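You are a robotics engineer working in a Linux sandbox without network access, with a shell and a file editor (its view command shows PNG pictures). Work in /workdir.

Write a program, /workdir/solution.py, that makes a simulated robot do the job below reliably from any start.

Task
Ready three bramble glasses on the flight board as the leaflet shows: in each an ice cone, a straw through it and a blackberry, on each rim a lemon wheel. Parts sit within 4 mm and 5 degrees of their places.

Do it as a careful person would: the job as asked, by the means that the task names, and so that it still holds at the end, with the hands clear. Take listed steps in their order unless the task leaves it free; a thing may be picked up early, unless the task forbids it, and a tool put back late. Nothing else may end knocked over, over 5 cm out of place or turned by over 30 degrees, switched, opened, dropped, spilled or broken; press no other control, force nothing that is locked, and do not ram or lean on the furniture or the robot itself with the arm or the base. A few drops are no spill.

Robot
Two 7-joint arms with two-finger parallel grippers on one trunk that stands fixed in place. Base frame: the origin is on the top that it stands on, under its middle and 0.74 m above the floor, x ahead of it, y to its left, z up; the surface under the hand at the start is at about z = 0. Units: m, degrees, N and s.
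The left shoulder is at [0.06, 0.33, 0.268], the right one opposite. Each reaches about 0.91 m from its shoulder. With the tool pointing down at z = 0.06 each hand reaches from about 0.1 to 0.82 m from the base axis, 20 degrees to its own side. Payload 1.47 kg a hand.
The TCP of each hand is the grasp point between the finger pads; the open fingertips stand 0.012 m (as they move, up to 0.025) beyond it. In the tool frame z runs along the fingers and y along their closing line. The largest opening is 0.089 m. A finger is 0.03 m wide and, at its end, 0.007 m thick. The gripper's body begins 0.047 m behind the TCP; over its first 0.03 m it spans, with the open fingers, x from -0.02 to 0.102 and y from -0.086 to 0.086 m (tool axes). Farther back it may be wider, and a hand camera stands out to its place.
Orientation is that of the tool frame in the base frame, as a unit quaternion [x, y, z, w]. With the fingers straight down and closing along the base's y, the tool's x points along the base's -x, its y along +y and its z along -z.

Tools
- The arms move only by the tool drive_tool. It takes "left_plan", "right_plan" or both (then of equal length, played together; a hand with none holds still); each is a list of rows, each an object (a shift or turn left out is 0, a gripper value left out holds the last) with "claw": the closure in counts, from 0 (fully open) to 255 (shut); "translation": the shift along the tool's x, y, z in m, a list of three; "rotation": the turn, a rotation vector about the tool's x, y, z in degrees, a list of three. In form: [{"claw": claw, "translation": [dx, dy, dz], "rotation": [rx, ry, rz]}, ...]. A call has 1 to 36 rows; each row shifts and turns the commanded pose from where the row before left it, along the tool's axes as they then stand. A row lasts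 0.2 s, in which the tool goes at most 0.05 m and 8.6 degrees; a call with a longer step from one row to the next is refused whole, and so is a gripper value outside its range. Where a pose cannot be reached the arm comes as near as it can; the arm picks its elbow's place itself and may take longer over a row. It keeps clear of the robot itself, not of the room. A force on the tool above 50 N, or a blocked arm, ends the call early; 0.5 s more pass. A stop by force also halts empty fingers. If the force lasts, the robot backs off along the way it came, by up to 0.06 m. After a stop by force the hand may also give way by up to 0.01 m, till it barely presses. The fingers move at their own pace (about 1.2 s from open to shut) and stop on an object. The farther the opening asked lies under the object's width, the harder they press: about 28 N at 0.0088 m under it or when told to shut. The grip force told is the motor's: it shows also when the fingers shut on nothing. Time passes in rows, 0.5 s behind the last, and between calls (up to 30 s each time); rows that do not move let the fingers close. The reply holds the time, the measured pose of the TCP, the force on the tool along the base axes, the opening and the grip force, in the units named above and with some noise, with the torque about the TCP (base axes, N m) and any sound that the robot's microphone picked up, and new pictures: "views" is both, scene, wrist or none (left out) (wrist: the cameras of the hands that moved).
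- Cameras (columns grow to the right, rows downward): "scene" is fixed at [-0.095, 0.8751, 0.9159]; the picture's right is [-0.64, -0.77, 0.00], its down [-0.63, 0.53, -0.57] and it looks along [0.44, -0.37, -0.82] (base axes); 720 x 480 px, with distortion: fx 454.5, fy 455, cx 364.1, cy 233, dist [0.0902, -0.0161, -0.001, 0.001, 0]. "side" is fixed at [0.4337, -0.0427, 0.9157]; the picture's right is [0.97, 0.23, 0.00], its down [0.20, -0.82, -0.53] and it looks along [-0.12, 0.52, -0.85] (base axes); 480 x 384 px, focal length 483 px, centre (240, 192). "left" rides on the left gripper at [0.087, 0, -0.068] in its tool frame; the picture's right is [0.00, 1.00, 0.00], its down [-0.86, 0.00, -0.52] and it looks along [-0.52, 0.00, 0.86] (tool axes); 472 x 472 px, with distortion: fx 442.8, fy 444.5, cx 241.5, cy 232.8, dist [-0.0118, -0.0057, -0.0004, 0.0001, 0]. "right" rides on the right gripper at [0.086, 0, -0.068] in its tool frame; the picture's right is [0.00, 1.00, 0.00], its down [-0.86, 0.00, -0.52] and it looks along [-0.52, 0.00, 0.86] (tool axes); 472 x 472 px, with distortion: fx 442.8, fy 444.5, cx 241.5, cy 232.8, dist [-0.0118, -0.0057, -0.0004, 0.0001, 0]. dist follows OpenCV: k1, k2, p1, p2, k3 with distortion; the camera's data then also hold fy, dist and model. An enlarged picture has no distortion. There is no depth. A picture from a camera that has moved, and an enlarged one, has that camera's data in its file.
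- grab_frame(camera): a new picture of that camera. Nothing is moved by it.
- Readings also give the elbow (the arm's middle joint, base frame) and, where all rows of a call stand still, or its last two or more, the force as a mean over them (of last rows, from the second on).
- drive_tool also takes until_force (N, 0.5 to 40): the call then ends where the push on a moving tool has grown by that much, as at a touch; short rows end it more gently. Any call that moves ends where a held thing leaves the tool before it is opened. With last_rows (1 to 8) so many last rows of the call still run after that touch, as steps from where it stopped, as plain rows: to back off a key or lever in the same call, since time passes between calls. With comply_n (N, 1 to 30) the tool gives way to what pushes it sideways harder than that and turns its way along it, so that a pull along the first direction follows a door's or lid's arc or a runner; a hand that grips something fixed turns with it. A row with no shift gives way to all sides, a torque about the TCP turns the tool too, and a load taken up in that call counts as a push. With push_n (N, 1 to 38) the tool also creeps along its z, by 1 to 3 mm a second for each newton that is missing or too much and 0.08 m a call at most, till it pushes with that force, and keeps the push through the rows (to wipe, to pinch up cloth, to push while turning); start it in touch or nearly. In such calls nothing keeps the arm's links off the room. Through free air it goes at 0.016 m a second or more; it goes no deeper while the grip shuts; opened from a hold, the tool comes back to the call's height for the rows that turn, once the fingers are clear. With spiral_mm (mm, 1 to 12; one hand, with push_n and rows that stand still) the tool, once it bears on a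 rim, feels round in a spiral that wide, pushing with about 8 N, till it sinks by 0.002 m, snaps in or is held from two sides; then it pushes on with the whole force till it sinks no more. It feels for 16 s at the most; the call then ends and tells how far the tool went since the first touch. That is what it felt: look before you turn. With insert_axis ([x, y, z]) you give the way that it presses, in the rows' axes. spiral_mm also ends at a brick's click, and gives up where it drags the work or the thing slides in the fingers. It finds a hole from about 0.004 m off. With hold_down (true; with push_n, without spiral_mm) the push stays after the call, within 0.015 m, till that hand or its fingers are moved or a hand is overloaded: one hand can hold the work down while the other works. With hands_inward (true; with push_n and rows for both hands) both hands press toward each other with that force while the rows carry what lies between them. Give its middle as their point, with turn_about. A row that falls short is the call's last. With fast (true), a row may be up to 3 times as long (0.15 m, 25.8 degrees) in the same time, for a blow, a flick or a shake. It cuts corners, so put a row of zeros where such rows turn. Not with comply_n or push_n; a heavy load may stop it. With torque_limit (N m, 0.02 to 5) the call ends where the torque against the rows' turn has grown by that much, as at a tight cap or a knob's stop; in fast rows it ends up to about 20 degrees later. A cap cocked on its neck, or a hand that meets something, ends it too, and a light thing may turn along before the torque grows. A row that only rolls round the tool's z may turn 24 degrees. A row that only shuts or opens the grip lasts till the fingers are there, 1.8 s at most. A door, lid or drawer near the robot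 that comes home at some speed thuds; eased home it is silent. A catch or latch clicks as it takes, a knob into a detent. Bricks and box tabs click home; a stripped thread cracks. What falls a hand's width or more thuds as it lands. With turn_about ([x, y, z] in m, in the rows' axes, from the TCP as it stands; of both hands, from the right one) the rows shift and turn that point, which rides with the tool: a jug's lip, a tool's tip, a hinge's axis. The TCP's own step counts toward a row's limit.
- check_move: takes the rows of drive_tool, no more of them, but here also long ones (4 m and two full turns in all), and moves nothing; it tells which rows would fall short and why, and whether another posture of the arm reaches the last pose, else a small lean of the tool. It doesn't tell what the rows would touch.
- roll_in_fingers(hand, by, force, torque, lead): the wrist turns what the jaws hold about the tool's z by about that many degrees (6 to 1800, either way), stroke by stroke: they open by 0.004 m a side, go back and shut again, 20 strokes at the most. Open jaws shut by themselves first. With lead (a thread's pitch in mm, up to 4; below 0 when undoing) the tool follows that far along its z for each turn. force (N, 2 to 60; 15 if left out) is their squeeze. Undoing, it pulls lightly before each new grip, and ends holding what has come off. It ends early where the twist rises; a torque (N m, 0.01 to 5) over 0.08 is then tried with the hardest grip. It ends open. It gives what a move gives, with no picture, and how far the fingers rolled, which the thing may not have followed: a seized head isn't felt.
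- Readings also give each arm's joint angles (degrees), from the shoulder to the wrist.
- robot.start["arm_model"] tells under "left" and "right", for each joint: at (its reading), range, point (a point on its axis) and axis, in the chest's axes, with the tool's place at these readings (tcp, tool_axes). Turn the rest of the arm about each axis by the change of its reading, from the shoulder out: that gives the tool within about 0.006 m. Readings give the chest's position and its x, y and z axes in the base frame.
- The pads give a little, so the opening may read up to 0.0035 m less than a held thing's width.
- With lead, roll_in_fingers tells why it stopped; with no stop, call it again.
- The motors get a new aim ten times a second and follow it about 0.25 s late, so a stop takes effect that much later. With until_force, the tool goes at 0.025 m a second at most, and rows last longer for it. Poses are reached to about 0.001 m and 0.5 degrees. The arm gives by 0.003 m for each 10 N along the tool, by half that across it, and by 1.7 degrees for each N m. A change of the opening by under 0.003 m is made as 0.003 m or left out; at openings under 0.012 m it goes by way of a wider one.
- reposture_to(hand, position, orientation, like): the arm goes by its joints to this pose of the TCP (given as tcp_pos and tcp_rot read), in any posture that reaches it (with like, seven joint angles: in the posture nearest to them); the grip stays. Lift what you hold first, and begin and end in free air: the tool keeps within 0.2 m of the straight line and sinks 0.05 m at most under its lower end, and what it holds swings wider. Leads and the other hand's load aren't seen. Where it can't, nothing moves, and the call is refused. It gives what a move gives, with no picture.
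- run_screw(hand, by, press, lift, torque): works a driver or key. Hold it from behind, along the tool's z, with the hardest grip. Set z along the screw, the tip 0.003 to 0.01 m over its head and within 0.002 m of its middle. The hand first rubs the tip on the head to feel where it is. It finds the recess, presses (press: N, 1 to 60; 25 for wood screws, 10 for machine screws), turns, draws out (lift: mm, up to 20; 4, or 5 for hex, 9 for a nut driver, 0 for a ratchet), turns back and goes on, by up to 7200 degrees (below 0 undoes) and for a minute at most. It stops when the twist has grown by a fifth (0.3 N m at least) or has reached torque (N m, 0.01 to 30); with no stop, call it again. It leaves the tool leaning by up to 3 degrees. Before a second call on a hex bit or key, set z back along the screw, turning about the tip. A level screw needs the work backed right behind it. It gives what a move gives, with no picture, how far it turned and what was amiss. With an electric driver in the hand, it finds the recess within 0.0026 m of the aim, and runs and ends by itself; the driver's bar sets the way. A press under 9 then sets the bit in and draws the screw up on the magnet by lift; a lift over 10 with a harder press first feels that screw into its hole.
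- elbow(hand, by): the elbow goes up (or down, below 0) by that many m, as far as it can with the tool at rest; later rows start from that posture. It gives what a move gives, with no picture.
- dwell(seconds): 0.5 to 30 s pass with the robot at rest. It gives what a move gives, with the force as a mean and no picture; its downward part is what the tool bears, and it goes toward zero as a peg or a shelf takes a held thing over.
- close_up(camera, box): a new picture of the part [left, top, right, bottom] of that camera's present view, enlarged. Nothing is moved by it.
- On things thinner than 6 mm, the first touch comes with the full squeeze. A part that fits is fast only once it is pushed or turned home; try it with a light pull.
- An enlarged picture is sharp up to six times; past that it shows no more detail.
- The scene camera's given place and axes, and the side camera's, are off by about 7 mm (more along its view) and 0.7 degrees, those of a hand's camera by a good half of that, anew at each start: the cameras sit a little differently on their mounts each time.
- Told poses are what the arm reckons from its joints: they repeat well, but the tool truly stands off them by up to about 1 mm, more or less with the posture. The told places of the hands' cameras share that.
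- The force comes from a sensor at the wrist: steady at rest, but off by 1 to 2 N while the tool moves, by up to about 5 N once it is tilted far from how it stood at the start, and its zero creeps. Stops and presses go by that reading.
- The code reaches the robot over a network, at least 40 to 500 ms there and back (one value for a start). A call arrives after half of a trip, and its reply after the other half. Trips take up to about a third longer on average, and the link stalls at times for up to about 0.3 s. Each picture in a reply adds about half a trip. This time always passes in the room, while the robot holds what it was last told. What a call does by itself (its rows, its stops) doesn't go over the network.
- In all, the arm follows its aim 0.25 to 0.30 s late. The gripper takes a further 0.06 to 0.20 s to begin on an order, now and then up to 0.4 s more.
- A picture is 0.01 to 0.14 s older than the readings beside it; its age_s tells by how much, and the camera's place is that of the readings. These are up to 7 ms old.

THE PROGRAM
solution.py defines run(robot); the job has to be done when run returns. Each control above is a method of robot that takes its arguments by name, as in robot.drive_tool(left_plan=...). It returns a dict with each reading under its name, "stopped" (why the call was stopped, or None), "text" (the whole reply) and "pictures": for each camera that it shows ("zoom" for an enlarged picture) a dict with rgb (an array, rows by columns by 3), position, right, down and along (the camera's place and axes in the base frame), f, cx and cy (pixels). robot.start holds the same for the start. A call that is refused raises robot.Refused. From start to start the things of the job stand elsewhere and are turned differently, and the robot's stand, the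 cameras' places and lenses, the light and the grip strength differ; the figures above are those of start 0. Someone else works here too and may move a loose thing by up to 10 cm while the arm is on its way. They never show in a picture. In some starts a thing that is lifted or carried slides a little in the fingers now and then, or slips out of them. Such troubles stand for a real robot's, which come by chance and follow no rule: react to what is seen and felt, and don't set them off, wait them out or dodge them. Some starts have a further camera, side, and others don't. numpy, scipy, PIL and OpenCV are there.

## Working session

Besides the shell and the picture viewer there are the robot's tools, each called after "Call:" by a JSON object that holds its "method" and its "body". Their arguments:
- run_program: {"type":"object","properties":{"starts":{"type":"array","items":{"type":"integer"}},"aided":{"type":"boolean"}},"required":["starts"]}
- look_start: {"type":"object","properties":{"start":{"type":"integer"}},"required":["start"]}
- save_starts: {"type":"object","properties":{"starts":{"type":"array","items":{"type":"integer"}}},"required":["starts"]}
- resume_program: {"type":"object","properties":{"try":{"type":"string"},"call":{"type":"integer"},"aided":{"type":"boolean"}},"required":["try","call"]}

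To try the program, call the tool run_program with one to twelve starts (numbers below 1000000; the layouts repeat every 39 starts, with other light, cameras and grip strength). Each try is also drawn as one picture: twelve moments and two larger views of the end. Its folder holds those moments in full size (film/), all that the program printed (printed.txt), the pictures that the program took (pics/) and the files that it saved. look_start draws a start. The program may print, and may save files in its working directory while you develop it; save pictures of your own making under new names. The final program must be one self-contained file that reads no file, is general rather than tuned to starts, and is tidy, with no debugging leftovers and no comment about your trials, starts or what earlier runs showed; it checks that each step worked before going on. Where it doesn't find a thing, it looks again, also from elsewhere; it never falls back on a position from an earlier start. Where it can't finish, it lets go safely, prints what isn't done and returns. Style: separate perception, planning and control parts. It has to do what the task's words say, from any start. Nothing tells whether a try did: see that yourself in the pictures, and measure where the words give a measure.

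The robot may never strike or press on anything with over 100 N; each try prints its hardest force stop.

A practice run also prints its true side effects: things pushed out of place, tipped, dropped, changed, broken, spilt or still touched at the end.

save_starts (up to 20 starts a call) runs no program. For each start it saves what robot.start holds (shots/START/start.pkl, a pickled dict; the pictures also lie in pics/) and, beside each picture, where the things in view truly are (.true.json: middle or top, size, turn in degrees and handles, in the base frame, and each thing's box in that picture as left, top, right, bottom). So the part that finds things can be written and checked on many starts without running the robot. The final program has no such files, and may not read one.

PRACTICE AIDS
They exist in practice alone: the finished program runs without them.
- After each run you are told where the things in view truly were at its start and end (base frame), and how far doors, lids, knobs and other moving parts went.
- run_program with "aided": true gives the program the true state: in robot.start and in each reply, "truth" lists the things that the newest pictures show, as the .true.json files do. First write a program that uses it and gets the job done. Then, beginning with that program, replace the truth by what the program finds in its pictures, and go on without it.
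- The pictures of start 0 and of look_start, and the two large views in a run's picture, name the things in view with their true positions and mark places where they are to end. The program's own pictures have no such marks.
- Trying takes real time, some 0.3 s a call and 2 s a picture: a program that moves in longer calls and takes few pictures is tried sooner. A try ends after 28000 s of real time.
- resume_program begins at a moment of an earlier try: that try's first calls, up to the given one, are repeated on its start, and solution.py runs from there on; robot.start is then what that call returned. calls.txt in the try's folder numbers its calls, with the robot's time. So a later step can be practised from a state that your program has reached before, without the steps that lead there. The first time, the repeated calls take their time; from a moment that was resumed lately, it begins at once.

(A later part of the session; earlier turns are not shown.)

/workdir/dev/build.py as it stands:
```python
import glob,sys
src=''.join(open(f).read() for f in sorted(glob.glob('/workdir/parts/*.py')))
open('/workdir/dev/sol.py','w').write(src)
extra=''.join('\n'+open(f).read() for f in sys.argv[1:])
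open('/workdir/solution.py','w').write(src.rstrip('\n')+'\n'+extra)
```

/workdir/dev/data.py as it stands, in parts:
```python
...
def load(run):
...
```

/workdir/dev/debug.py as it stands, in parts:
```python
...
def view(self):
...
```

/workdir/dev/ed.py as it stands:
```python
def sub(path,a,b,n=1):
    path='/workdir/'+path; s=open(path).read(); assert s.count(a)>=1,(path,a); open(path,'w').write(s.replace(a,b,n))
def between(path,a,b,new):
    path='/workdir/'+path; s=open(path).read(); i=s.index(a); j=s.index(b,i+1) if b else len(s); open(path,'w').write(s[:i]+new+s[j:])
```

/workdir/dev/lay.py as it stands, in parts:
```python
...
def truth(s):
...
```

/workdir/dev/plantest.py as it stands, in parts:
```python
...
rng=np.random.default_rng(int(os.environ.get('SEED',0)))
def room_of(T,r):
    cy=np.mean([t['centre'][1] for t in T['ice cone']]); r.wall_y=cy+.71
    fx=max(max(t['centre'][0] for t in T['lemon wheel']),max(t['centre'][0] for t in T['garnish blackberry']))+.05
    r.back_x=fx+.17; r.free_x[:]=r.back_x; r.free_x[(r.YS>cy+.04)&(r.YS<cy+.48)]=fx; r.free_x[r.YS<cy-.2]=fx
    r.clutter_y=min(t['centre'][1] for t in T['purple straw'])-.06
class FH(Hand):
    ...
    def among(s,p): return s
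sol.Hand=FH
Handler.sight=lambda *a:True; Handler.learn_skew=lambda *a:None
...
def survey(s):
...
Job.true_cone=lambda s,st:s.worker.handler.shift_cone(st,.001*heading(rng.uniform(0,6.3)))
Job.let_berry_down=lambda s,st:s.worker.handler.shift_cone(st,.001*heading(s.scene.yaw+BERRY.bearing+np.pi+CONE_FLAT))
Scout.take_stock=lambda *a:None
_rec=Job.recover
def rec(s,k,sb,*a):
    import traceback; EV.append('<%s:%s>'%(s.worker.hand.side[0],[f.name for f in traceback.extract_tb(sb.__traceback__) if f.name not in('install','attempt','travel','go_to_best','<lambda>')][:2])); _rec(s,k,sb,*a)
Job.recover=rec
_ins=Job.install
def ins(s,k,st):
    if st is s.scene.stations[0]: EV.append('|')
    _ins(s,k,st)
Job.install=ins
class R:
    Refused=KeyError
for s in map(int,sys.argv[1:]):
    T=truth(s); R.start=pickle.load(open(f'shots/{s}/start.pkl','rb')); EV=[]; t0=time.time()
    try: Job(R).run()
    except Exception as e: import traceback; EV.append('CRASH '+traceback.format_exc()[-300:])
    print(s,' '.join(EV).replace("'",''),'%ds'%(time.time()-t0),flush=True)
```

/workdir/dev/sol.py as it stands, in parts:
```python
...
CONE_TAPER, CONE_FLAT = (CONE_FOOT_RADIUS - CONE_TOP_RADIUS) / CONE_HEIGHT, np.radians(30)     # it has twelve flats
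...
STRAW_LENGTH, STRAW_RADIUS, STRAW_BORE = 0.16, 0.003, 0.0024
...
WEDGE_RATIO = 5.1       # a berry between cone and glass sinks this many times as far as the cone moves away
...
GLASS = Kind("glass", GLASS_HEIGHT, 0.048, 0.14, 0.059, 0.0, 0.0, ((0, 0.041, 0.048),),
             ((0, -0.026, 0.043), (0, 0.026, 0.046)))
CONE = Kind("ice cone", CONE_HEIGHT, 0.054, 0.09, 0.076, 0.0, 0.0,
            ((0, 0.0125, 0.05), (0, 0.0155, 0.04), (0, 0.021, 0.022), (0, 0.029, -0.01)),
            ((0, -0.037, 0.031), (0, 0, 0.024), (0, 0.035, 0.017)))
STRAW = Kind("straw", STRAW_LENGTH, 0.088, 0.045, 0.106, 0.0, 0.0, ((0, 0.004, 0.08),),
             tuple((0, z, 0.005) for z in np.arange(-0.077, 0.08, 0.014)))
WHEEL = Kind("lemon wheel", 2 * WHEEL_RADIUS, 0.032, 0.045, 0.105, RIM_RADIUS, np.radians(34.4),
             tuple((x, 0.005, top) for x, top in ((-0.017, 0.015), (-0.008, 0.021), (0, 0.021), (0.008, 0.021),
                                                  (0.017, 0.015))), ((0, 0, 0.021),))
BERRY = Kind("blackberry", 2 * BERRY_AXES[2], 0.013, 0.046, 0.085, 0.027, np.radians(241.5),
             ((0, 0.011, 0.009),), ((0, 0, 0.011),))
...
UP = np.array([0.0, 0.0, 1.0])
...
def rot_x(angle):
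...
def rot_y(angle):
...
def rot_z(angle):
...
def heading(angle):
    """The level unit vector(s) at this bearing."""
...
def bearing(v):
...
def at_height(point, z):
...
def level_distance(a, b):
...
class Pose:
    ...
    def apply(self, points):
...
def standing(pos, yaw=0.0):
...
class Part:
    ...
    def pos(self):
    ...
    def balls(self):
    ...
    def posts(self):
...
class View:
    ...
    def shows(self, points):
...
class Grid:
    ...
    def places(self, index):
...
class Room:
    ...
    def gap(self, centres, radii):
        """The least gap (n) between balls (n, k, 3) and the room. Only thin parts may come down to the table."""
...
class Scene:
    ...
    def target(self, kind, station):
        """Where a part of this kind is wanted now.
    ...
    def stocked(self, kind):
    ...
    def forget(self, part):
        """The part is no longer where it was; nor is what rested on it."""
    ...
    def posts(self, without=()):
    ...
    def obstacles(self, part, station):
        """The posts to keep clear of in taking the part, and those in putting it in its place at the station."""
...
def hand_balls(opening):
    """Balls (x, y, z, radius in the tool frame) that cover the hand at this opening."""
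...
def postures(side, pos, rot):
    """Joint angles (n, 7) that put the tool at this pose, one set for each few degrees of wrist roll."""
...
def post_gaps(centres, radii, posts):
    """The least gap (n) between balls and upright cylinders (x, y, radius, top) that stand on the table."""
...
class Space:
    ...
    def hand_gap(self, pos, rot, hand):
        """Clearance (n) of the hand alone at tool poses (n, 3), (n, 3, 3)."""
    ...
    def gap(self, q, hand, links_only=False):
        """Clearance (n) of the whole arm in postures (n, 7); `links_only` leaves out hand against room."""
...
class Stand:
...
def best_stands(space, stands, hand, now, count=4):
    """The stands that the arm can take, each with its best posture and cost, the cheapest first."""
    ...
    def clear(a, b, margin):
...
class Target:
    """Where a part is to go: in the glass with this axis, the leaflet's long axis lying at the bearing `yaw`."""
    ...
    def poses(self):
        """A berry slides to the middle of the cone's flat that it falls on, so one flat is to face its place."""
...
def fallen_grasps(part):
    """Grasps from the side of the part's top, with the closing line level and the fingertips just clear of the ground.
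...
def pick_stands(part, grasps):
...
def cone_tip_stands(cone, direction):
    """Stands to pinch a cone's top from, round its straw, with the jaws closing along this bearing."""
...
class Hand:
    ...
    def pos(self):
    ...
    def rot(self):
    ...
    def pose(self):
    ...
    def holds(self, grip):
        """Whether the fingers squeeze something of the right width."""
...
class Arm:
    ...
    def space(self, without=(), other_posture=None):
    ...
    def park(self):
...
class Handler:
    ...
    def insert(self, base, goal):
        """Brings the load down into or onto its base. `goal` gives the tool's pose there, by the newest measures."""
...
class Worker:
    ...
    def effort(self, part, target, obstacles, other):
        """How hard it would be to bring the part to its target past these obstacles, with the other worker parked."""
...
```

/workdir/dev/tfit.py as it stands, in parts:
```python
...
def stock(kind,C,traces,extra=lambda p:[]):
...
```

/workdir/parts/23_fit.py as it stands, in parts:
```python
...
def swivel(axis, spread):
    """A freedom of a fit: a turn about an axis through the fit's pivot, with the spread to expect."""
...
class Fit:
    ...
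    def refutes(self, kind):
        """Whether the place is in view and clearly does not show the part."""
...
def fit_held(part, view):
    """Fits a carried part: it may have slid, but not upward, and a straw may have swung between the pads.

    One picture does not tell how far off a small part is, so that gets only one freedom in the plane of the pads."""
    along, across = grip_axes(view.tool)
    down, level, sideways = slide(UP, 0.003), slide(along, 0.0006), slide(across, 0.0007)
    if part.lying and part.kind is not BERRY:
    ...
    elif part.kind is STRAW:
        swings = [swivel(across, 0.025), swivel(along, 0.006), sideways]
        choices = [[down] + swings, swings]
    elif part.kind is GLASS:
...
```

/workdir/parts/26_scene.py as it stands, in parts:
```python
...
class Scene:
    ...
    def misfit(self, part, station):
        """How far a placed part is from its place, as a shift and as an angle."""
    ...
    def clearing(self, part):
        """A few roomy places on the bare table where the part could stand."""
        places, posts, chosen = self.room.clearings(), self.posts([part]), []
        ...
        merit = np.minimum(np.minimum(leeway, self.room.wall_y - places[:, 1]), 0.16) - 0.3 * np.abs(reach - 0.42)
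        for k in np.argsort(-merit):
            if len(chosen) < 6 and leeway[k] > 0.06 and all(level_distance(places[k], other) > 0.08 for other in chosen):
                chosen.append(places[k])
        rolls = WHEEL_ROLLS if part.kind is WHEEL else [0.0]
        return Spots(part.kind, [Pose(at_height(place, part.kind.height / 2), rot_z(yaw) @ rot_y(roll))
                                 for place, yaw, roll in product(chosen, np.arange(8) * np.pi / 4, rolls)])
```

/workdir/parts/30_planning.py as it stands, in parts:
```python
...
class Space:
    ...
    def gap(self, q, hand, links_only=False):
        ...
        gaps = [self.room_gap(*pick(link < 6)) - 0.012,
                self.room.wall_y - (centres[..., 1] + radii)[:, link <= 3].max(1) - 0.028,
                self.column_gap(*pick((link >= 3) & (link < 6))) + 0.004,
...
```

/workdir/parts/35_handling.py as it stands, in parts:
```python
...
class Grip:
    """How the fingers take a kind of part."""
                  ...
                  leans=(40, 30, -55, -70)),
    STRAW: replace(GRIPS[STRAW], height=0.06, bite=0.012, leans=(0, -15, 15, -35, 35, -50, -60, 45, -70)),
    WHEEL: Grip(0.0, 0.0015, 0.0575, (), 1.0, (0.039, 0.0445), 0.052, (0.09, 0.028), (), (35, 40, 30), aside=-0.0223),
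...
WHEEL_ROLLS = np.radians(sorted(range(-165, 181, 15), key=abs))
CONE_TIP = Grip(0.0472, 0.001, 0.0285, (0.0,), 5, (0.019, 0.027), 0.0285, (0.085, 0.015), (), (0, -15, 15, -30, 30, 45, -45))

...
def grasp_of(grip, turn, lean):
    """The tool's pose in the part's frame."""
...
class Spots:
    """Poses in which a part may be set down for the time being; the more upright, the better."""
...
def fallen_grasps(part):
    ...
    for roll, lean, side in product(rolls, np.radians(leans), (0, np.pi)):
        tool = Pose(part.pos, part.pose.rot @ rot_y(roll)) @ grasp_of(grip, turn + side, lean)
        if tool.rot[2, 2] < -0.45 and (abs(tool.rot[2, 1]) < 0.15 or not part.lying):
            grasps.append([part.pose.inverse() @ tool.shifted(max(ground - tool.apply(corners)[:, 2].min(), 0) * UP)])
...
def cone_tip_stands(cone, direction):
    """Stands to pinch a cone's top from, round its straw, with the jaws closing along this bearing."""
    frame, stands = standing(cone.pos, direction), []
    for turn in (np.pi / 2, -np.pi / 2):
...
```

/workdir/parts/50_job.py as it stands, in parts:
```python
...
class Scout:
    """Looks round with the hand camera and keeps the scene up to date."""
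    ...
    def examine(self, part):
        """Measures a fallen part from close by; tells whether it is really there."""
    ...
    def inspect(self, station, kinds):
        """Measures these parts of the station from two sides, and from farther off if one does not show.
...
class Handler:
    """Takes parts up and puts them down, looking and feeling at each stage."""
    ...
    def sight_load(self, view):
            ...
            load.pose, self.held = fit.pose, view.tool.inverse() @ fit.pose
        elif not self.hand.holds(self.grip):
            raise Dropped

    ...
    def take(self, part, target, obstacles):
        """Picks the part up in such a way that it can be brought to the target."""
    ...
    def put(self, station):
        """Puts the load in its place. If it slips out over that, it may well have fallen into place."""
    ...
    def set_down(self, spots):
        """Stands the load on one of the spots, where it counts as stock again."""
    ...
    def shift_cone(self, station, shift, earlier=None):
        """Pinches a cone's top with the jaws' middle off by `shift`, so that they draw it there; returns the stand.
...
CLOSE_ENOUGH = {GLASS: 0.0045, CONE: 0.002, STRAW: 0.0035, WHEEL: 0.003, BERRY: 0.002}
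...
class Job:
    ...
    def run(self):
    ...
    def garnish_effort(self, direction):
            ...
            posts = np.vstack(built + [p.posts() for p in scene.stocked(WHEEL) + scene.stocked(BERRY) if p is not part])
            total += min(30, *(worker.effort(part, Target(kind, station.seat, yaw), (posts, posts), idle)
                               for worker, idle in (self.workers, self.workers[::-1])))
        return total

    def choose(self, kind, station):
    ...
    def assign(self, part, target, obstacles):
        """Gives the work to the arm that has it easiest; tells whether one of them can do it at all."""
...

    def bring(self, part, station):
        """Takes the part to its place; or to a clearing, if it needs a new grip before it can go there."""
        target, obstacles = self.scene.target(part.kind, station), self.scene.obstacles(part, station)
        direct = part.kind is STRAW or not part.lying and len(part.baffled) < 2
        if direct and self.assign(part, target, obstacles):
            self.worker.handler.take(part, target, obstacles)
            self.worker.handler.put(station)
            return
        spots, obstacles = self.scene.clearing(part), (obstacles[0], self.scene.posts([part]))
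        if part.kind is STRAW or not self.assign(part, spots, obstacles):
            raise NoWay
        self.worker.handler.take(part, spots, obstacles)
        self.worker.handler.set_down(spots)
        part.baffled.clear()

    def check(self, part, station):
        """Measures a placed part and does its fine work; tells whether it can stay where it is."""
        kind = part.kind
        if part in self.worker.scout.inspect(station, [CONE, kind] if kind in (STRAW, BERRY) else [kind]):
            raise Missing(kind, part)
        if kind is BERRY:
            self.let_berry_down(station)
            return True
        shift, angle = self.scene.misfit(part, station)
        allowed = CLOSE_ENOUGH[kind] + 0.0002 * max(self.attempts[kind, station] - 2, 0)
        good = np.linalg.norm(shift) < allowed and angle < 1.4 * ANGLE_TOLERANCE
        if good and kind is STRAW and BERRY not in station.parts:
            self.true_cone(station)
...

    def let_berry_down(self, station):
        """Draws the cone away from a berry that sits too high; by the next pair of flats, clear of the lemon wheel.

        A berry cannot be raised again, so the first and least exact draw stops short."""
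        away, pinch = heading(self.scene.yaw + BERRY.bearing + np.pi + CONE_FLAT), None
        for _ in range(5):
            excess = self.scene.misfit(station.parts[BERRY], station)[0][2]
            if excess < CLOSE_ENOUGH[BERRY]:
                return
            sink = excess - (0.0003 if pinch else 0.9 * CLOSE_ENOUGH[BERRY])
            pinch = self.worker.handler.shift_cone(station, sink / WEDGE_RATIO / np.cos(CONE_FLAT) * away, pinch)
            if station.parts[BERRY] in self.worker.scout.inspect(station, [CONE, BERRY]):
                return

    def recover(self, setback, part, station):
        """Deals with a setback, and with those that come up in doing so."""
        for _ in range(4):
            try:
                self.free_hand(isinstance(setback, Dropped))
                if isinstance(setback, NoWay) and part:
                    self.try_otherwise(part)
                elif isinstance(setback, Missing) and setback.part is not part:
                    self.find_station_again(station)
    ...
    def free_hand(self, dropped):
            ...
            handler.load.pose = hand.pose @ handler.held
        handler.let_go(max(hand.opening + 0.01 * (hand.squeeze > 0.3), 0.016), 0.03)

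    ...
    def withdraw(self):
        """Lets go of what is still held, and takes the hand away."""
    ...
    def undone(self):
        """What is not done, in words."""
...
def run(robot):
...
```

View /workdir/pics/m1.png

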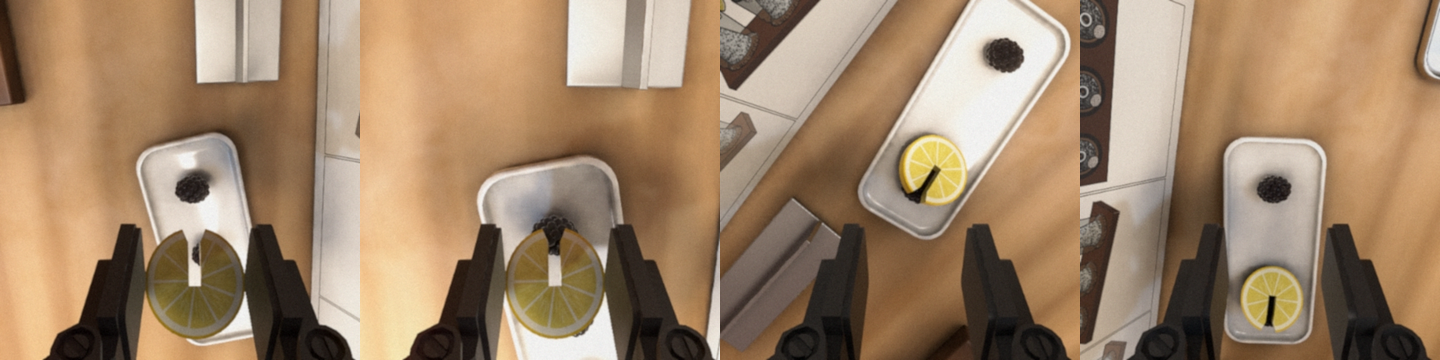

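```bash
cd /workdir && cp -r parts parts_bak_057 && cd dev && python3 - <<'E'
from ed import *
sub('parts/30_planning.py',"[:, link <= 3].max(1) - 0.028,","[:, link <= 3].max(1) - 0.045,")
sub('parts/35_handling.py',"CONE_TIP = Grip(0.0472, 0.001, 0.0285, (0.0,), 5, (0.019, 0.027), 0.0285,","CONE_TIP = Grip(0.046, 0.0015, 0.029, (0.018,), 5, (0.02, 0.027), 0.029,")
sub('parts/35_handling.py',"leans=(0, -15, 15, -35, 35, -50, -60, 45, -70))","leans=(0, -15, 15, -35, -50, -60, -70, 30, 45))")
sub('parts/35_handling.py',"frame, stands = standing(cone.pos, direction), []","frame, stands = standing(at_height(cone.pos, CONE.final_height), direction), []")
sub('parts/50_job.py',"""        elif not self.hand.holds(self.grip):
            raise Dropped""","""        elif not self.hand.holds(self.grip) and (fit.refutes(load.kind) or self.grip.squeeze > 1.5):
            raise Dropped""")
sub('parts/50_job.py',"hand.opening + 0.01 * (hand.squeeze > 0.3), 0.016)","hand.opening + 0.01 * (dropped or hand.squeeze > 0.3), 0.016)")
sub('parts/23_fit.py',"""        swings = [swivel(across, 0.025), swivel(along, 0.006), sideways]
""","""        end_in_sight = view.shows(part.pose.apply(-STRAW_LENGTH / 2 * UP))
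        swings = [swivel(across, 0.025)] * bool(end_in_sight) + [swivel(along, 0.006), sideways]
""")
E
cd /workdir && python3 - <<'E'
s=open('dev/plantest.py').read()
i=s.index('_rec=Job.recover'); j=s.index('class R:')
s=s[:i]+'''_rec=Job.recover
def rec(s,sb,*a):
    import traceback; EV.append('<%s:%s>'%(s.worker.hand.side[0],[f.name for f in traceback.extract_tb(sb.__traceback__) if f.name not in('work','travel','go_to_best','<lambda>')][:2])); _rec(s,sb,*a)
Job.recover=rec
_next=Job.next_step; LAST=[None]
def nxt(s):
    r=_next(s)
    if r and r[0] is not LAST[0]: EV.append('|'); LAST[0]=r[0]
    return r
Job.next_step=nxt
_sd=Handler.set_down
def sd(s,sp): EV.append('SETDOWN'); _sd(s,sp)
Handler.set_down=sd
'''+s[j:]
s=s.replace("    r.clutter_y=min(","""    X,Y=np.meshgrid(r.XS,r.YS,indexing='ij'); ok=(X<np.interp(Y,r.YS,r.free_x))&(Y<r.wall_y)
    for n,rad in (('ice cone',.05),('purple straw',.035),('lemon wheel',.04),('garnish blackberry',.04),('serving glass',.04)):
        for t in T[n]: ok&=np.hypot(X-t['centre'][0],Y-t['centre'][1])>rad
    b=T['flight board'][0]; a=np.radians(b['yaw']); u,v=X-b['centre'][0],Y-b['centre'][1]
    ok&=(np.abs(u*np.cos(a)+v*np.sin(a))>.165)|(np.abs(v*np.cos(a)-u*np.sin(a))>.055); r.bare=.005*ndimage.distance_transform_edt(ok)
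    r.clutter_y=min(""")
s=s.replace("Scout.take_stock=lambda *a:None","Scout.take_stock=lambda *a,**k:None")
s=s.replace("for s in map(int,sys.argv[1:]):","for s in map(int,sys.argv[1:] if __name__=='__main__' else []):")
s=s.replace("    try: Job(R).run()\n","    try: j=Job(R); j.run(); j.withdraw(); EV+=j.undone()\n")
open('dev/plantest.py','w').write(s)
E
sed -n '/def shift_cone/,/return replace/p' parts/50_job.py | grep -n "standing(" ; python3 dev/build.py dev/debug.py; (python3 dev/plantest.py 34 4 35 21 > dev/p1.txt 2>&1 &  python3 dev/plantest.py 0 7 17 36 > dev/p2.txt 2>&1; wait; cat dev/p1.txt dev/p2.txt)
```

```text
13:            grasp = standing(cone.pos).inverse() @ Pose(stand.path[-1], stand.rot)
14:            self.hover(standing(cone.pos) @ grasp, CONE_TIP.rises[-1])
17:            tool = standing(cone.pos + shift - self.skew * stand.rot[:, 1]) @ grasp
34 | l-30 l15 l-15 | l15 l-15 l0 | l15 l15 l15 | l0 l0 l-15 | l0 l45 l-15 57s
4 | l-30 l-30 l-30 | l15 l0 l0 | l15 l0 l0 | l-15 l0 l0 | l45 l45 l15 22s
35 | l-30 l30 l-30 | l-15 l0 l0 | l15 l0 l0 | l-15 l0 l0 | l45 l45 r-15 24s
21 | l0 l30 l-30 | l0 l0 l0 | l15 l15 l-15 | l0 l0 l-15 | l15 l15 l15 26s
0 | l0 l0 l0 | l0 l0 l0 | l0 l0 l0 | l0 l0 l0 | l-15 l-15 l15 19s
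7 | l-15 l0 l0 | l15 l0 l0 | l0 l0 l0 | l-15 l0 l0 | l-15 l15 l15 22s
17 | l-15 l0 l-15 | l-15 l0 l0 | l0 l0 l0 | l0 l0 l0 | l45 l-15 l15 21s
36 | l-15 l0 l0 | l-15 l0 l0 | l0 l0 l0 | l0 l0 l0 | l45 l-15 l15 21s
```

```bash
cd /workdir && diff -r parts_bak_057 parts | grep -E '^[<>]' | cut -c1-150; (python3 dev/plantest.py 1 2 3 5 6 8 9 10 11 12 13 14 15 16 18 19 > dev/p1.txt 2>&1 &  python3 dev/plantest.py 20 22 23 24 25 26 27 28 29 30 31 32 33 37 38 > dev/p2.txt 2>&1; wait; cat dev/p1.txt dev/p2.txt | grep -E "<|CRASH|LIMIT|VIEWS|orient|SETDOWN|not |missing"; cat dev/p1.txt dev/p2.txt | wc -l)
```

```text
<         swings = [swivel(across, 0.025), swivel(along, 0.006), sideways]
>         end_in_sight = view.shows(part.pose.apply(-STRAW_LENGTH / 2 * UP))
>         swings = [swivel(across, 0.025)] * bool(end_in_sight) + [swivel(along, 0.006), sideways]
<                 self.room.wall_y - (centres[..., 1] + radii)[:, link <= 3].max(1) - 0.028,
>                 self.room.wall_y - (centres[..., 1] + radii)[:, link <= 3].max(1) - 0.045,
<     STRAW: replace(GRIPS[STRAW], height=0.06, bite=0.012, leans=(0, -15, 15, -35, 35, -50, -60, 45, -70)),
>     STRAW: replace(GRIPS[STRAW], height=0.06, bite=0.012, leans=(0, -15, 15, -35, -50, -60, -70, 30, 45)),
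< CONE_TIP = Grip(0.0472, 0.001, 0.0285, (0.0,), 5, (0.019, 0.027), 0.0285, (0.085, 0.015), (), (0, -15, 15, -30, 30, 45, -45))
> CONE_TIP = Grip(0.046, 0.0015, 0.029, (0.018,), 5, (0.02, 0.027), 0.029, (0.085, 0.015), (), (0, -15, 15, -30, 30, 45, -45))
<     frame, stands = standing(cone.pos, direction), []
>     frame, stands = standing(at_height(cone.pos, CONE.final_height), direction), []
<         elif not self.hand.holds(self.grip):
>         elif not self.hand.holds(self.grip) and (fit.refutes(load.kind) or self.grip.squeeze > 1.5):
<         handler.let_go(max(hand.opening + 0.01 * (hand.squeeze > 0.3), 0.016), 0.03)
>         handler.let_go(max(hand.opening + 0.01 * (dropped or hand.squeeze > 0.3), 0.016), 0.03)
22 | l-42 l0 l0 | l15 l0 l0 | l15 l15 l15 | l0 l0 l0 | l-30 <l:[check, shift_cone]> CRASH  squeeze
37 | l0 l0 | l0 l0 | r0 r0 | r0 r0 | r-15 r-15 the glass of seat 3 is missing the ice cone of seat 3 is missing the straw of seat 3 is missing the lemon wheel of seat 3 is missing the blackberry of seat 3 is missing 23s
38
```

```bash
cd /workdir && python3 - <<'E'
import sys; sys.path.insert(0,'dev')
from lay import truth
print({k:len(v) for k,v in truth(37).items()})
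T=truth(22); print(T['flight board'], [t['centre'] for t in T['ice cone']])
E
cat > dev/t35.py <<'E'
import sys; sys.argv=sys.argv[:1]
import plantest as P; from plantest import *
FH.squeeze=property(lambda s:0)
_sc=Handler.shift_cone
def sc(s,st,shift,e=None):
    try: return _sc(s,st,shift,e)
    except NoWay:
        cone=st.parts[CONE]; close_by=[p for p in st.parts.values() if p.kind is not STRAW]
        sp=s.arm.space(close_by); stands=cone_tip_stands(cone,bearing(shift)); balls=hand_balls(s.hand.opening)
        print('wall',sp.room.wall_y,'cone',cone.pos,'dir',np.degrees(bearing(shift)))
        for k in stands:
            g=sp.hand_gap(np.array(k.path),np.array([k.rot]),balls).min(); q=postures('left',k.path[-1],k.rot)
            print(np.round(g,4),len(q),np.round(sp.gap(q,balls,True).max(),4) if len(q) else None)
        print(len(best_stands(sp,stands,balls,s.hand.posture)))
        raise SystemExit
Handler.shift_cone=sc
P.T=truth(22); R.start=pickle.load(open('shots/22/start.pkl','rb')); P.EV=[]
Job(R).run(); print(P.EV)
E
python3 dev/t35.py
```

```text
{'flight board': 1, 'ice cone': 3, 'purple straw': 3, 'garnish blackberry': 3, 'lemon wheel': 3, 'serving glass': 2, 'garnish rail': 1}
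[{'name': 'flight board', 'centre': [0.169, 0.09, 0.009], 'size': [0.33, 0.11, 0.018], 'yaw': 110.0, 'tilt': 0, 'foot_top_z': [0.0, 0.018]}] [[0.241, -0.183, 0.054], [0.331, -0.183, 0.054], [0.421, -0.184, 0.054]]
wall 0.5266666666666666 cone [0.12920195 0.19369137 0.076     ] dir 21.49999999999996
-0.0371 51 -0.0371
-0.007 64 -0.007
-0.0605 0 None
-0.0026 71 0.0228
-0.0752 0 None
-0.0813 0 None
-0.0214 76 0.0217
0.0055 59 0.0091
-0.0235 0 None
-0.0046 73 0.0271
-0.0507 0 None
-0.0017 80 0.0515
-0.0067 86 0.0286
-0.0813 0 None
0
```

```bash
cd /workdir && sed -i 's/^sol.Hand=FH/FH.squeeze=property(lambda s:0); sol.Hand=FH/' dev/plantest.py && python3 dev/plantest.py 22 && cat > dev/t36.py <<'E'
# coverage of lying straws
import sys; L=list(map(int,sys.argv[1:])); sys.argv=sys.argv[:1]
import plantest as P; from plantest import *
for s in L:
    P.T=T=truth(s); R.start=pickle.load(open(f'shots/{s}/start.pkl','rb')); P.EV=[]
    j=Job(R); j.idle.arm.park(); j.worker.scout.survey(); sc=j.scene; j.idle.scout.oriented=True
    for k in (GLASS,CONE):
        for st,p in zip(sc.stations,sc.stocked(k)):
            sc.forget(p); p.pose=sc.target(k,st).poses()[0]; st.parts[k]=p
    out=[]; rng=np.random.default_rng(s)
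    straw=sc.stocked(STRAW)[0]; a=straw.pos.copy()
    for n in range(12):
        st=sc.stations[n%3]
        while True:
            u=rng.uniform(0,1); p=a*(1-u)+st.seat*u+rng.normal(0,.05,3); yaw=rng.uniform(0,6.3)
            straw.pose=Pose(at_height(p,.003),rot_z(yaw)@rot_y(np.pi/2))
            b=straw.balls()
            if post_gaps(b[None,:,:3],b[:,3],sc.posts([straw]))[0]>0 and sc.room.gap(b[None,:,:3],b[:,3])[0]>0 and b[:,0].min()>.13: break
        r=[]
        for end in (0,1):
            tg,ob=sc.target(STRAW,st),sc.obstacles(straw,st)
            r.append(min(j.worker.effort(straw,tg,ob,j.idle),j.idle.effort(straw,tg,ob,j.worker)))
            straw.pose=Pose(straw.pos,straw.pose.rot@rot_x(np.pi))
        out.append('%.0f'%min(r) if np.isfinite(min(r)) else 'X(%d %d %d)'%(p[0]*1000,p[1]*1000,np.degrees(yaw)))
    print(s,*out,flush=True)
E
(python3 dev/t36.py 0 1 4 7 > dev/p1.txt 2>&1 & python3 dev/t36.py 12 22 34 35 > dev/p2.txt 2>&1; wait; cat dev/p1.txt dev/p2.txt)
```

```text
22 | l-42 l0 l0 | l15 l0 l0 | l15 l15 l15 | l0 l0 l0 | l-30 <l:[check, shift_cone]> <r:[check, shift_cone]> <l:[check, shift_cone]> <r:[check, shift_cone]> <l:[check, shift_cone]> <r:[check, shift_cone]> <l:[check, shift_cone]> <r:[check, shift_cone]> <l:[check, shift_cone]> <r:[check, shift_cone]> <l:[check, shift_cone]> r15 r15 the blackberry of seat 1 is not seen to be in its place 39s
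0 X(323 325 263) X(362 243 152) 6 4 7 3 5 5 3 X(439 336 93) 5 3
1 3 5 X(252 146 301) 2 4 8 8 X(211 103 251) 7 3 7 4
4 7 5 2 X(142 196 272) X(149 369 102) X(195 221 270) X(151 161 270) 6 3 7 3 X(263 467 211)
7 3 X(214 203 12) X(283 231 130) 3 X(253 227 294) 4 4 4 3 3 3 X(181 280 271)
12 6 X(184 -282 309) 5 3 3 3 5 7 5 X(356 -338 2) 3 4
22 5 X(204 -107 213) 3 3 4 3 X(267 -193 117) 5 X(218 -107 228) X(375 -263 46) X(271 -292 29) X(331 -187 307)
34 3 3 3 X(271 -292 357) 3 X(210 -320 339) 7 5 3 9 5 5
35 3 7 2 5 4 2 X(227 -103 139) 7 6 X(218 -132 333) 3 2
```

```bash
cd /workdir/dev && python3 - <<'E'
from ed import *
between('parts/50_job.py','    def bring(self, part, station):','    def check(self, part, station):','''    def bring(self, part, station):
        """Takes the part to its place; or to a clearing, if it needs a new grip before it can go there."""
        target, obstacles = self.scene.target(part.kind, station), self.scene.obstacles(part, station)
        direct = (part.kind is STRAW or not part.lying) and len(part.baffled) % 4 < 2
        if direct and self.assign(part, target, obstacles):
            self.worker.handler.take(part, target, obstacles)
            self.worker.handler.put(station)
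        elif direct and part.kind is STRAW:
            raise NoWay
        else:
            self.relocate(part, target, obstacles)

    def relocate(self, part, target, obstacles):
        """A straw can only be laid down, so it is laid such that it can be brought to the target from there."""
        spots, passing = self.scene.clearing(part), (obstacles[0], self.scene.posts([part]))
        if part.kind is STRAW:
            spots.poses = [pose for pose in spots.poses
                           if self.worker.effort(Part(STRAW, pose), target, obstacles, self.idle) < 3 * self.EASY]
        if not self.assign(part, spots, passing):
            raise NoWay
        self.worker.handler.take(part, spots, passing)
        self.worker.handler.set_down(spots)
        part.baffled.clear()
        if part.kind is WHEEL:      # it may have rolled
            self.worker.scout.examine(part)

''')
between('parts/26_scene.py','        for k in np.argsort(-merit):',None,'''        for k in np.argsort(-merit):
            roomy = leeway[k] > 0.04 + part.kind.height / 2
            if roomy and len(chosen) < 6 and all(level_distance(places[k], other) > 0.08 for other in chosen):
                chosen.append(places[k])
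        tilts = {WHEEL: WHEEL_ROLLS, STRAW: [np.pi / 2]}.get(part.kind, [0.0])
        height = STRAW_RADIUS if part.kind is STRAW else part.kind.height / 2
        return Spots(part.kind, [Pose(at_height(place, height), rot_z(yaw) @ rot_y(tilt))
                                 for place, yaw, tilt in product(chosen, np.arange(8) * np.pi / 4, tilts)])


''')
sub('parts/26_scene.py','where the part could stand."""','where the part could stand, or a straw lie."""')
sub('parts/35_handling.py',"leans=(0, -15, 15, -35, -50, -60, -70, 30, 45))","leans=(0, -15, 15, -35, -50, -60, -70, 30, 45, -90, 90, -110))")
between('parts/50_job.py','    def let_berry_down(self, station):','    def recover(','''    def let_berry_down(self, station):
        """Draws the cone away from a berry that sits too high; by a pair of flats that is clear of the lemon wheel.

        A berry cannot be raised again, so the first and least exact draw stops short."""
        turn, pinch = CONE_FLAT, None
        for _ in range(6):
            excess = self.scene.misfit(station.parts[BERRY], station)[0][2]
            if excess < CLOSE_ENOUGH[BERRY]:
                return
            sink = excess - (0.0003 if pinch else 0.9 * CLOSE_ENOUGH[BERRY])
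            shift = sink / WEDGE_RATIO / np.cos(turn) * heading(self.scene.yaw + BERRY.bearing + np.pi + turn)
            try:
                pinch = self.worker.handler.shift_cone(station, shift, pinch)
            except NoWay:
                if turn > CONE_FLAT:
                    raise
                turn, pinch = 2 * CONE_FLAT, None
                continue
            if station.parts[BERRY] in self.worker.scout.inspect(station, [CONE, BERRY]):
                return

''')
E
cd /workdir; python3 - <<'E'
s=open('dev/plantest.py').read()
s=s.replace("Job.let_berry_down=lambda s,st:s.worker.handler.shift_cone(st,.001*heading(s.scene.yaw+BERRY.bearing+np.pi+CONE_FLAT))","""def lbd(s,st):
    try: s.worker.handler.shift_cone(st,.001*heading(s.scene.yaw+BERRY.bearing+np.pi+CONE_FLAT))
    except NoWay: EV.append('TWOFLATS'); s.worker.handler.shift_cone(st,.002*heading(s.scene.yaw+BERRY.bearing+np.pi+2*CONE_FLAT))
Job.let_berry_down=lbd; Scout.examine=lambda *a:True""")
open('dev/plantest.py','w').write(s)
s=open('dev/t36.py').read()
i=s.index("        r=[]"); 
s=s[:i]+"""        import copy; P.EV=[]; t0=time.time(); straw.baffled.clear(); j.attempts.clear(); ok=False
        for a_ in range(8):
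            try:
                j.bring(straw,st)
                if STRAW in st.parts: ok=True; break
            except Setback as e: j.recover(e,straw,st)
        out.append(('ok' if ok else 'X(%d %d %d)'%(p[0]*1000,p[1]*1000,np.degrees(yaw)))+'%d'%a_+('S' if 'SETDOWN' in P.EV else '')+'/%ds'%(time.time()-t0))
        sc.forget(straw); sc.stock.append(straw)
    print(s,*out,flush=True)
"""
open('dev/t36.py','w').write(s)
E
python3 dev/build.py dev/debug.py; python3 dev/plantest.py 22; (timeout 500 python3 dev/t36.py 0 1 4 7 > dev/p1.txt 2>&1 & timeout 500 python3 dev/t36.py 12 22 34 35 > dev/p2.txt 2>&1; wait; cat dev/p1.txt dev/p2.txt)
```

```text
22 | l-42 l0 l0 | l15 l0 l0 | l15 l15 l15 | l0 l0 l0 | l-30 TWOFLATS r15 r15 34s
0 ok3S/6s X(362 243 152)7/4s ok1/0s ok1/1s ok0/1s ok1/1s ok1/1s ok0/1s ok0/0s ok4S/11s ok1/1s ok1/0s
1 ok0/1s ok0/1s ok3S/9s ok0/1s ok1/1s ok0/0s ok0/0s ok3S/5s ok0/1s ok0/1s ok0/0s ok0/1s
4 ok1/0s ok0/0s ok1/0s ok3S/10s X(149 369 102)7/34s ok3S/10s ok3S/11s ok1/0s ok1/2s ok0/0s ok0/0s X(263 467 211)7/33s
7 ok1/1s X(214 203 12)7/3s X(283 231 130)7/3s ok0/0s X(253 227 294)7/2s ok0/0s ok1/0s ok0/1s ok1/1s ok1/0s ok1/0s ok3S/9s
12 ok1/1s X(184 -282 309)7/26s ok1/1s ok0/1s ok0/1s ok1/1s ok0/1s ok1/1s ok1/0s X(356 -338 2)7/32s ok0/1s ok0/0s
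22 ok0/2s ok3S/7s ok0/1s ok1/1s ok1/2s ok1/1s ok3S/5s ok1/0s ok3S/8s ok3S/9s X(271 -292 29)7/15s ok3S/17s
34 ok0/1s ok0/2s ok0/1s ok4S/27s ok0/1s X(210 -320 339)7/43s ok0/1s ok0/1s ok0/1s ok0/0s ok0/1s ok0/0s
35 ok0/2s ok1/1s ok1/2s ok0/1s ok0/0s ok1/2s ok3S/6s ok0/1s ok0/0s ok3S/9s ok0/1s ok0/0s
```

```bash
cd /workdir/dev && python3 - <<'E'
from ed import *
sub('parts/35_handling.py',"""        tool = Pose(part.pos, part.pose.rot @ rot_y(roll)) @ grasp_of(grip, turn + side, lean)
""","""        how = replace(grip, height=0.015) if abs(lean) > 1.3 else grip
        tool = Pose(part.pos, part.pose.rot @ rot_y(roll)) @ grasp_of(how, turn + side, lean)
""")
sub('parts/35_handling.py',"""    A wheel can be gripped from any side, and then be rolled upright step by step.\"\"\"""","""    A wheel can be gripped from any side, and then be rolled upright step by step.
    A straw that is gripped squarely can only be laid elsewhere, and is taken near its middle for that.\"\"\"""")
E
cd /workdir; python3 dev/build.py dev/debug.py;  (timeout 500 python3 dev/t36.py 0 7 4 > dev/p1.txt 2>&1 & timeout 500 python3 dev/t36.py 12 22 34 > dev/p2.txt 2>&1; wait; cat dev/p1.txt dev/p2.txt | sed -E 's/ ok[01]\/[0-9]+s//g')
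```

```text
0 ok3S/7s X(362 243 152)7/5s ok3S/7s
7 X(214 203 12)7/3s X(283 231 130)7/3s X(253 227 294)7/3s ok3S/9s
4 ok3S/11s X(149 369 102)7/38s ok3S/11s ok3S/12s ok3S/10s
12 X(184 -282 309)7/29s X(356 -338 2)7/36s
22 ok3S/8s ok3S/7s ok3S/8s X(375 -263 46)7/29s ok4S/14s ok3S/8s
34 ok4S/27s X(210 -320 339)7/40s
```

```bash
cd /workdir; cat > dev/t37.py <<'E'
import sys; sys.argv=sys.argv[:1]
import plantest as P; from plantest import *
for s,x,y,a in ((0,362,243,152),(7,214,203,12),(7,283,231,130),(4,149,369,102),(12,184,-282,309),(12,356,-338,2),(22,375,-263,46)):
    P.T=T=truth(s); R.start=pickle.load(open(f'shots/{s}/start.pkl','rb')); P.EV=[]
    j=Job(R); j.idle.arm.park(); j.worker.scout.survey(); sc=j.scene; j.idle.scout.oriented=True
    for k in (GLASS,CONE):
        for st,p in zip(sc.stations,sc.stocked(k)):
            sc.forget(p); p.pose=sc.target(k,st).poses()[0]; st.parts[k]=p
    straw=sc.stocked(STRAW)[0]; straw.pose=Pose(np.array([x,y,3])/1000,rot_z(np.radians(a))@rot_y(np.pi/2))
    sp=j.worker.arm.space([straw]); out=[]
    for g in fallen_grasps(straw):
        k=pick_stands(straw,g)[0]; b=hand_balls(.026)
        out.append('%d/%d'%(1000*sp.hand_gap(np.array(k.path),np.array([k.rot]),b).min(),len(best_stands(sp,[k],b,j.worker.hand.posture))))
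    sp_=sc.clearing(straw); print(s,x,y,'bare %.3f'%sc.room.bare[int((x-100)/5),int((y+1000)/5)],*out,'spots',len(sp_.poses),sum(j.worker.effort(Part(STRAW,p),sc.target(STRAW,sc.stations[1]),sc.obstacles(straw,sc.stations[1]),j.idle)<7.5 for p in sp_.poses),'clutter %.2f'%sc.room.clutter_y)
E
python3 dev/t37.py
```

```text
0 362 243 bare 0.010 -22/0 11/0 31/0 31/0 8/0 26/0 30/1 19/1 27/1 spots 48 11 clutter 0.13
7 214 203 bare 0.016 -22/0 -9/0 -11/0 -11/0 -11/0 -8/0 21/1 19/1 16/0 spots 48 17 clutter 0.12
7 283 231 bare 0.021 -49/0 -15/0 6/0 14/0 -19/0 -9/0 3/1 -6/0 -28/0 spots 48 17 clutter 0.12
4 149 369 bare 0.085 -49/0 -32/0 -26/0 -17/0 -39/0 -37/0 -39/0 -39/0 -50/0 spots 48 21 clutter 0.02
12 184 -282 bare 0.021 -95/0 -74/0 -71/0 -64/0 -100/0 -82/0 -8/0 -2/0 -13/0 spots 48 19 clutter -0.38
12 356 -338 bare 0.011 -26/0 -26/0 -27/0 -27/0 -26/0 -26/0 -29/0 -29/0 -30/0 spots 48 19 clutter -0.38
22 375 -263 bare 0.000 -58/0 -41/0 -28/0 -13/0 -37/0 -13/0 -12/0 -10/0 -31/0 spots 48 10 clutter -0.38
```

```bash
cd /workdir/dev && python3 - <<'E'
from ed import *
sub('parts/50_job.py',"""            spots.poses = [pose for pose in spots.poses
                           if self.worker.effort(Part(STRAW, pose), target, obstacles, self.idle) < 3 * self.EASY]
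""","""            spots.poses = [pose for pose in spots.poses
                           if self.least_effort(Part(STRAW, pose), target, obstacles) < 3 * self.EASY]
""")
sub('parts/50_job.py',"""            total += min(30, *(worker.effort(part, Target(kind, station.seat, yaw), (posts, posts), idle)
                               for worker, idle in (self.workers, self.workers[::-1])))
        return total
""","""            total += min(30, self.least_effort(part, Target(kind, station.seat, yaw), (posts, posts)))
        return total

    def least_effort(self, part, target, obstacles):
        return min(worker.effort(part, target, obstacles, other) for worker, other in (self.workers, self.workers[::-1]))
""")
E
cd /workdir; python3 dev/build.py dev/debug.py;  (timeout 500 python3 dev/t36.py 0 1 > dev/p1.txt 2>&1 & timeout 500 python3 dev/t36.py 7 35 > dev/p2.txt 2>&1; wait; cat dev/p1.txt dev/p2.txt | sed -E 's/ ok[01]\/[0-9]+s//g')
```

```text
0 ok3S/7s ok3S/7s ok3S/7s
1 ok3S/10s ok3S/11s
7 ok3S/9s ok3S/20s ok3S/10s ok3S/9s
35 ok3S/11s ok3S/11s
```

Call:
{"method": "run_program", "body": {"starts": [73,61,43,74], "aided": true}}

```text
start 73: the program ran to its end; ended at 1973 s after 1481 calls; force stops 0; side effects: none; picture: runs/057_start73/film.png
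truly, at the start (base frame, m): flight board middle [0.149, 0.166, 0.009], turned 2.0 degrees; serving glass middle [0.174, 0.021, 0.048], turned 62.0 degrees; ice cone middle [0.144, -0.175, 0.054], turned -87.0 degrees; purple straw middle [0.308, -0.32, 0.088], turned -72.0 degrees; garnish blackberry middle [0.419, 0.061, 0.013], turned 1.0 degrees; lemon wheel middle [0.449, 0.235, 0.032], turned 0.0 degrees; serving glass middle [0.333, 0.319, 0.048], turned 42.0 degrees; ice cone middle [0.234, -0.17, 0.054], turned -17.0 degrees; purple straw middle [0.35, -0.306, 0.088], turned -72.0 degrees; garnish blackberry middle [0.427, 0.016, 0.013], turned 10.0 degrees; lemon wheel middle [0.449, 0.19, 0.032], turned 0.0 degrees; serving glass middle [0.296, 0.459, 0.048], turned 39.0 degrees; ice cone middle [0.323, -0.164, 0.054], turned 53.0 degrees; purple straw middle [0.393, -0.292, 0.088], turned -72.0 degrees; garnish blackberry middle [0.436, -0.029, 0.013], turned 19.0 degrees; lemon wheel middle [0.449, 0.145, 0.032], turned 0.0 degrees
truly, at the end (base frame, m): flight board middle [0.149, 0.166, 0.009], turned 2.0 degrees; serving glass middle [0.04, 0.162, 0.059], turned -40.0 degrees; ice cone middle [0.041, 0.162, 0.076], turned 109.0 degrees; purple straw middle [0.04, 0.163, 0.106], turned 97.0 degrees; garnish blackberry middle [0.051, 0.186, 0.084], turned -29.0 degrees; lemon wheel middle [0.227, 0.147, 0.105], turned 36.0 degrees; serving glass middle [0.15, 0.165, 0.059], turned -45.0 degrees; ice cone middle [0.151, 0.165, 0.076], turned 79.0 degrees; purple straw middle [0.151, 0.167, 0.106], turned 63.0 degrees; garnish blackberry middle [0.162, 0.189, 0.086], turned -31.0 degrees; lemon wheel middle [0.119, 0.141, 0.105], turned -144.0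 degrees; serving glass middle [0.258, 0.171, 0.059], turned -49.0 degrees; ice cone middle [0.26, 0.17, 0.076], turned 110.0 degrees; purple straw middle [0.259, 0.171, 0.106], turned -98.0 degrees; garnish blackberry middle [0.269, 0.195, 0.084], turned -25.0 degrees; lemon wheel middle [0.008, 0.138, 0.105], turned -143.0 degrees
All three glasses are ready.

start 61: the program ran to its end; ended at 1075 s after 917 calls; force stops 0; side effects: none; picture: runs/057_start61/film.png
truly, at the start (base frame, m): flight board middle [0.169, 0.09, 0.009], turned 110.0 degrees; serving glass middle [0.16, 0.443, 0.048], turned 12.0 degrees; ice cone middle [0.241, -0.183, 0.054], turned -91.0 degrees; purple straw middle [0.279, -0.317, 0.088], turned -73.0 degrees; garnish blackberry middle [0.373, 0.029, 0.013], turned -30.0 degrees; lemon wheel middle [0.413, 0.199, 0.032], turned -7.0 degrees; serving glass middle [0.411, 0.29, 0.048], turned -90.0 degrees; ice cone middle [0.331, -0.183, 0.054], turned -21.0 degrees; purple straw middle [0.322, -0.304, 0.088], turned -73.0 degrees; garnish blackberry middle [0.357, -0.015, 0.013], turned -21.0 degrees; lemon wheel middle [0.407, 0.155, 0.032], turned -7.0 degrees; serving glass middle [0.341, 0.408, 0.048], turned -128.0 degrees; ice cone middle [0.421, -0.184, 0.054], turned 49.0 degrees; purple straw middle [0.365, -0.291, 0.088], turned -73.0 degrees; garnish blackberry middle [0.341, -0.058, 0.013], turned -12.0 degrees; lemon wheel middle [0.402, 0.11, 0.032], turned -7.0 degrees
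truly, at the end (base frame, m): flight board middle [0.169, 0.09, 0.009], turned 110.0 degrees; serving glass middle [0.132, 0.195, 0.059], turned -88.0 degrees; ice cone middle [0.132, 0.195, 0.076], turned 37.0 degrees; purple straw middle [0.131, 0.195, 0.106], turned -142.0 degrees; garnish blackberry middle [0.105, 0.198, 0.085], turned -99.0 degrees; lemon wheel middle [0.238, -0.038, 0.105], turned -36.0 degrees; serving glass middle [0.17, 0.089, 0.059], turned -130.0 degrees; ice cone middle [0.169, 0.091, 0.076], turned 6.0 degrees; purple straw middle [0.168, 0.09, 0.106], turned 20.0 degrees; garnish blackberry middle [0.143, 0.094, 0.086], turned 83.0 degrees; lemon wheel middle [0.164, 0.172, 0.105], turned -35.0 degrees; serving glass middle [0.207, -0.015, 0.059], turned 133.0 degrees; ice cone middle [0.206, -0.014, 0.076], turned 36.0 degrees; purple straw middle [0.204, -0.014, 0.106], turned -131.0 degrees; garnish blackberry middle [0.18, -0.011, 0.087], turned -102.0 degrees; lemon wheel middle [0.201, 0.066, 0.105], turned -36.0 degrees
All three glasses are ready.

start 43: the program ran to its end; ended at 1296 s after 1008 calls; force stops 0; side effects: none; picture: runs/057_start43/film.png
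truly, at the start (base frame, m): flight board middle [0.169, 0.519, 0.009], turned -162.0 degrees; serving glass middle [0.188, 0.879, 0.048], turned -179.0 degrees; ice cone middle [0.226, 0.24, 0.054], turned -93.0 degrees; purple straw middle [0.141, 0.104, 0.088], turned -106.0 degrees; garnish blackberry middle [0.401, 0.458, 0.013], turned -5.0 degrees; lemon wheel middle [0.408, 0.645, 0.032], turned 2.0 degrees; serving glass middle [0.338, 0.745, 0.048], turned -42.0 degrees; ice cone middle [0.316, 0.235, 0.054], turned -23.0 degrees; purple straw middle [0.184, 0.091, 0.088], turned -106.0 degrees; garnish blackberry middle [0.406, 0.412, 0.013], turned 4.0 degrees; lemon wheel middle [0.41, 0.6, 0.032], turned 2.0 degrees; serving glass middle [0.392, 0.874, 0.048], turned 80.0 degrees; ice cone middle [0.406, 0.231, 0.054], turned 47.0 degrees; purple straw middle [0.227, 0.078, 0.088], turned -106.0 degrees; garnish blackberry middle [0.41, 0.366, 0.013], turned 13.0 degrees; lemon wheel middle [0.412, 0.555, 0.032], turned 2.0 degrees
truly, at the end (base frame, m): flight board middle [0.169, 0.519, 0.009], turned -162.0 degrees; serving glass middle [0.169, 0.52, 0.059], turned 19.0 degrees; ice cone middle [0.063, 0.485, 0.076], turned 3.0 degrees; purple straw middle [0.063, 0.484, 0.106], turned -57.0 degrees; garnish blackberry middle [0.059, 0.459, 0.085], turned -18.0 degrees; lemon wheel middle [0.299, 0.585, 0.105], turned -127.0 degrees; serving glass middle [0.064, 0.485, 0.059], turned 82.0 degrees; ice cone middle [0.168, 0.52, 0.076], turned 5.0 degrees; purple straw middle [0.168, 0.518, 0.106], turned -29.0 degrees; garnish blackberry middle [0.163, 0.493, 0.086], turned -14.0 degrees; lemon wheel middle [0.193, 0.551, 0.105], turned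 53.0 degrees; serving glass middle [0.275, 0.554, 0.059], turned 143.0 degrees; ice cone middle [0.274, 0.554, 0.076], turned 94.0 degrees; purple straw middle [0.274, 0.553, 0.106], turned -26.0 degrees; garnish blackberry middle [0.269, 0.527, 0.087], turned -11.0 degrees; lemon wheel middle [0.088, 0.516, 0.105], turned 52.0 degrees
All three glasses are ready.

start 74: the program ran to its end; ended at 2309 s after 2038 calls; force stops 0; side effects: none; picture: runs/057_start74/film.png
truly, at the start (base frame, m): flight board middle [0.215, 0.204, 0.009], turned -91.0 degrees; serving glass middle [0.06, 0.441, 0.048], turned 162.0 degrees; ice cone middle [0.237, -0.058, 0.054], turned -93.0 degrees; purple straw middle [0.252, -0.194, 0.088], turned -105.0 degrees; garnish blackberry middle [0.41, 0.136, 0.013], turned -10.0 degrees; lemon wheel middle [0.363, 0.294, 0.032], turned 20.0 degrees; serving glass middle [0.382, 0.401, 0.048], turned -103.0 degrees; ice cone middle [0.327, -0.062, 0.054], turned -23.0 degrees; purple straw middle [0.295, -0.206, 0.088], turned -105.0 degrees; garnish blackberry middle [0.41, 0.09, 0.013], turned -1.0 degrees; lemon wheel middle [0.379, 0.252, 0.032], turned 20.0 degrees; serving glass middle [0.378, 0.574, 0.048], turned 130.0 degrees; ice cone middle [0.416, -0.066, 0.054], turned 47.0 degrees; purple straw middle [0.339, -0.218, 0.088], turned -105.0 degrees; garnish blackberry middle [0.41, 0.044, 0.013], turned 8.0 degrees; lemon wheel middle [0.394, 0.21, 0.032], turned 20.0 degrees
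truly, at the end (base frame, m): flight board middle [0.215, 0.204, 0.009], turned -91.0 degrees; serving glass middle [0.215, 0.204, 0.059], turned -3.0 degrees; ice cone middle [0.214, 0.314, 0.076], turned -75.0 degrees; purple straw middle [0.213, 0.314, 0.106], turned 59.0 degrees; garnish blackberry middle [0.191, 0.326, 0.087], turned -121.0 degrees; lemon wheel middle [0.237, 0.281, 0.105], turned 124.0 degrees; serving glass middle [0.215, 0.313, 0.059], turned -43.0 degrees; ice cone middle [0.215, 0.204, 0.076], turned 46.0 degrees; purple straw middle [0.214, 0.205, 0.106], turned -93.0 degrees; garnish blackberry middle [0.191, 0.217, 0.086], turned 60.0 degrees; lemon wheel middle [0.236, 0.172, 0.105], turned -57.0 degrees; serving glass middle [0.213, 0.095, 0.059], turned 64.0 degrees; ice cone middle [0.213, 0.096, 0.076], turned 16.0 degrees; purple straw middle [0.212, 0.095, 0.106], turned -91.0 degrees; garnish blackberry middle [0.189, 0.108, 0.087], turned -121.0 degrees; lemon wheel middle [0.234, 0.063, 0.105], turned -56.0 degrees
All three glasses are ready.
```

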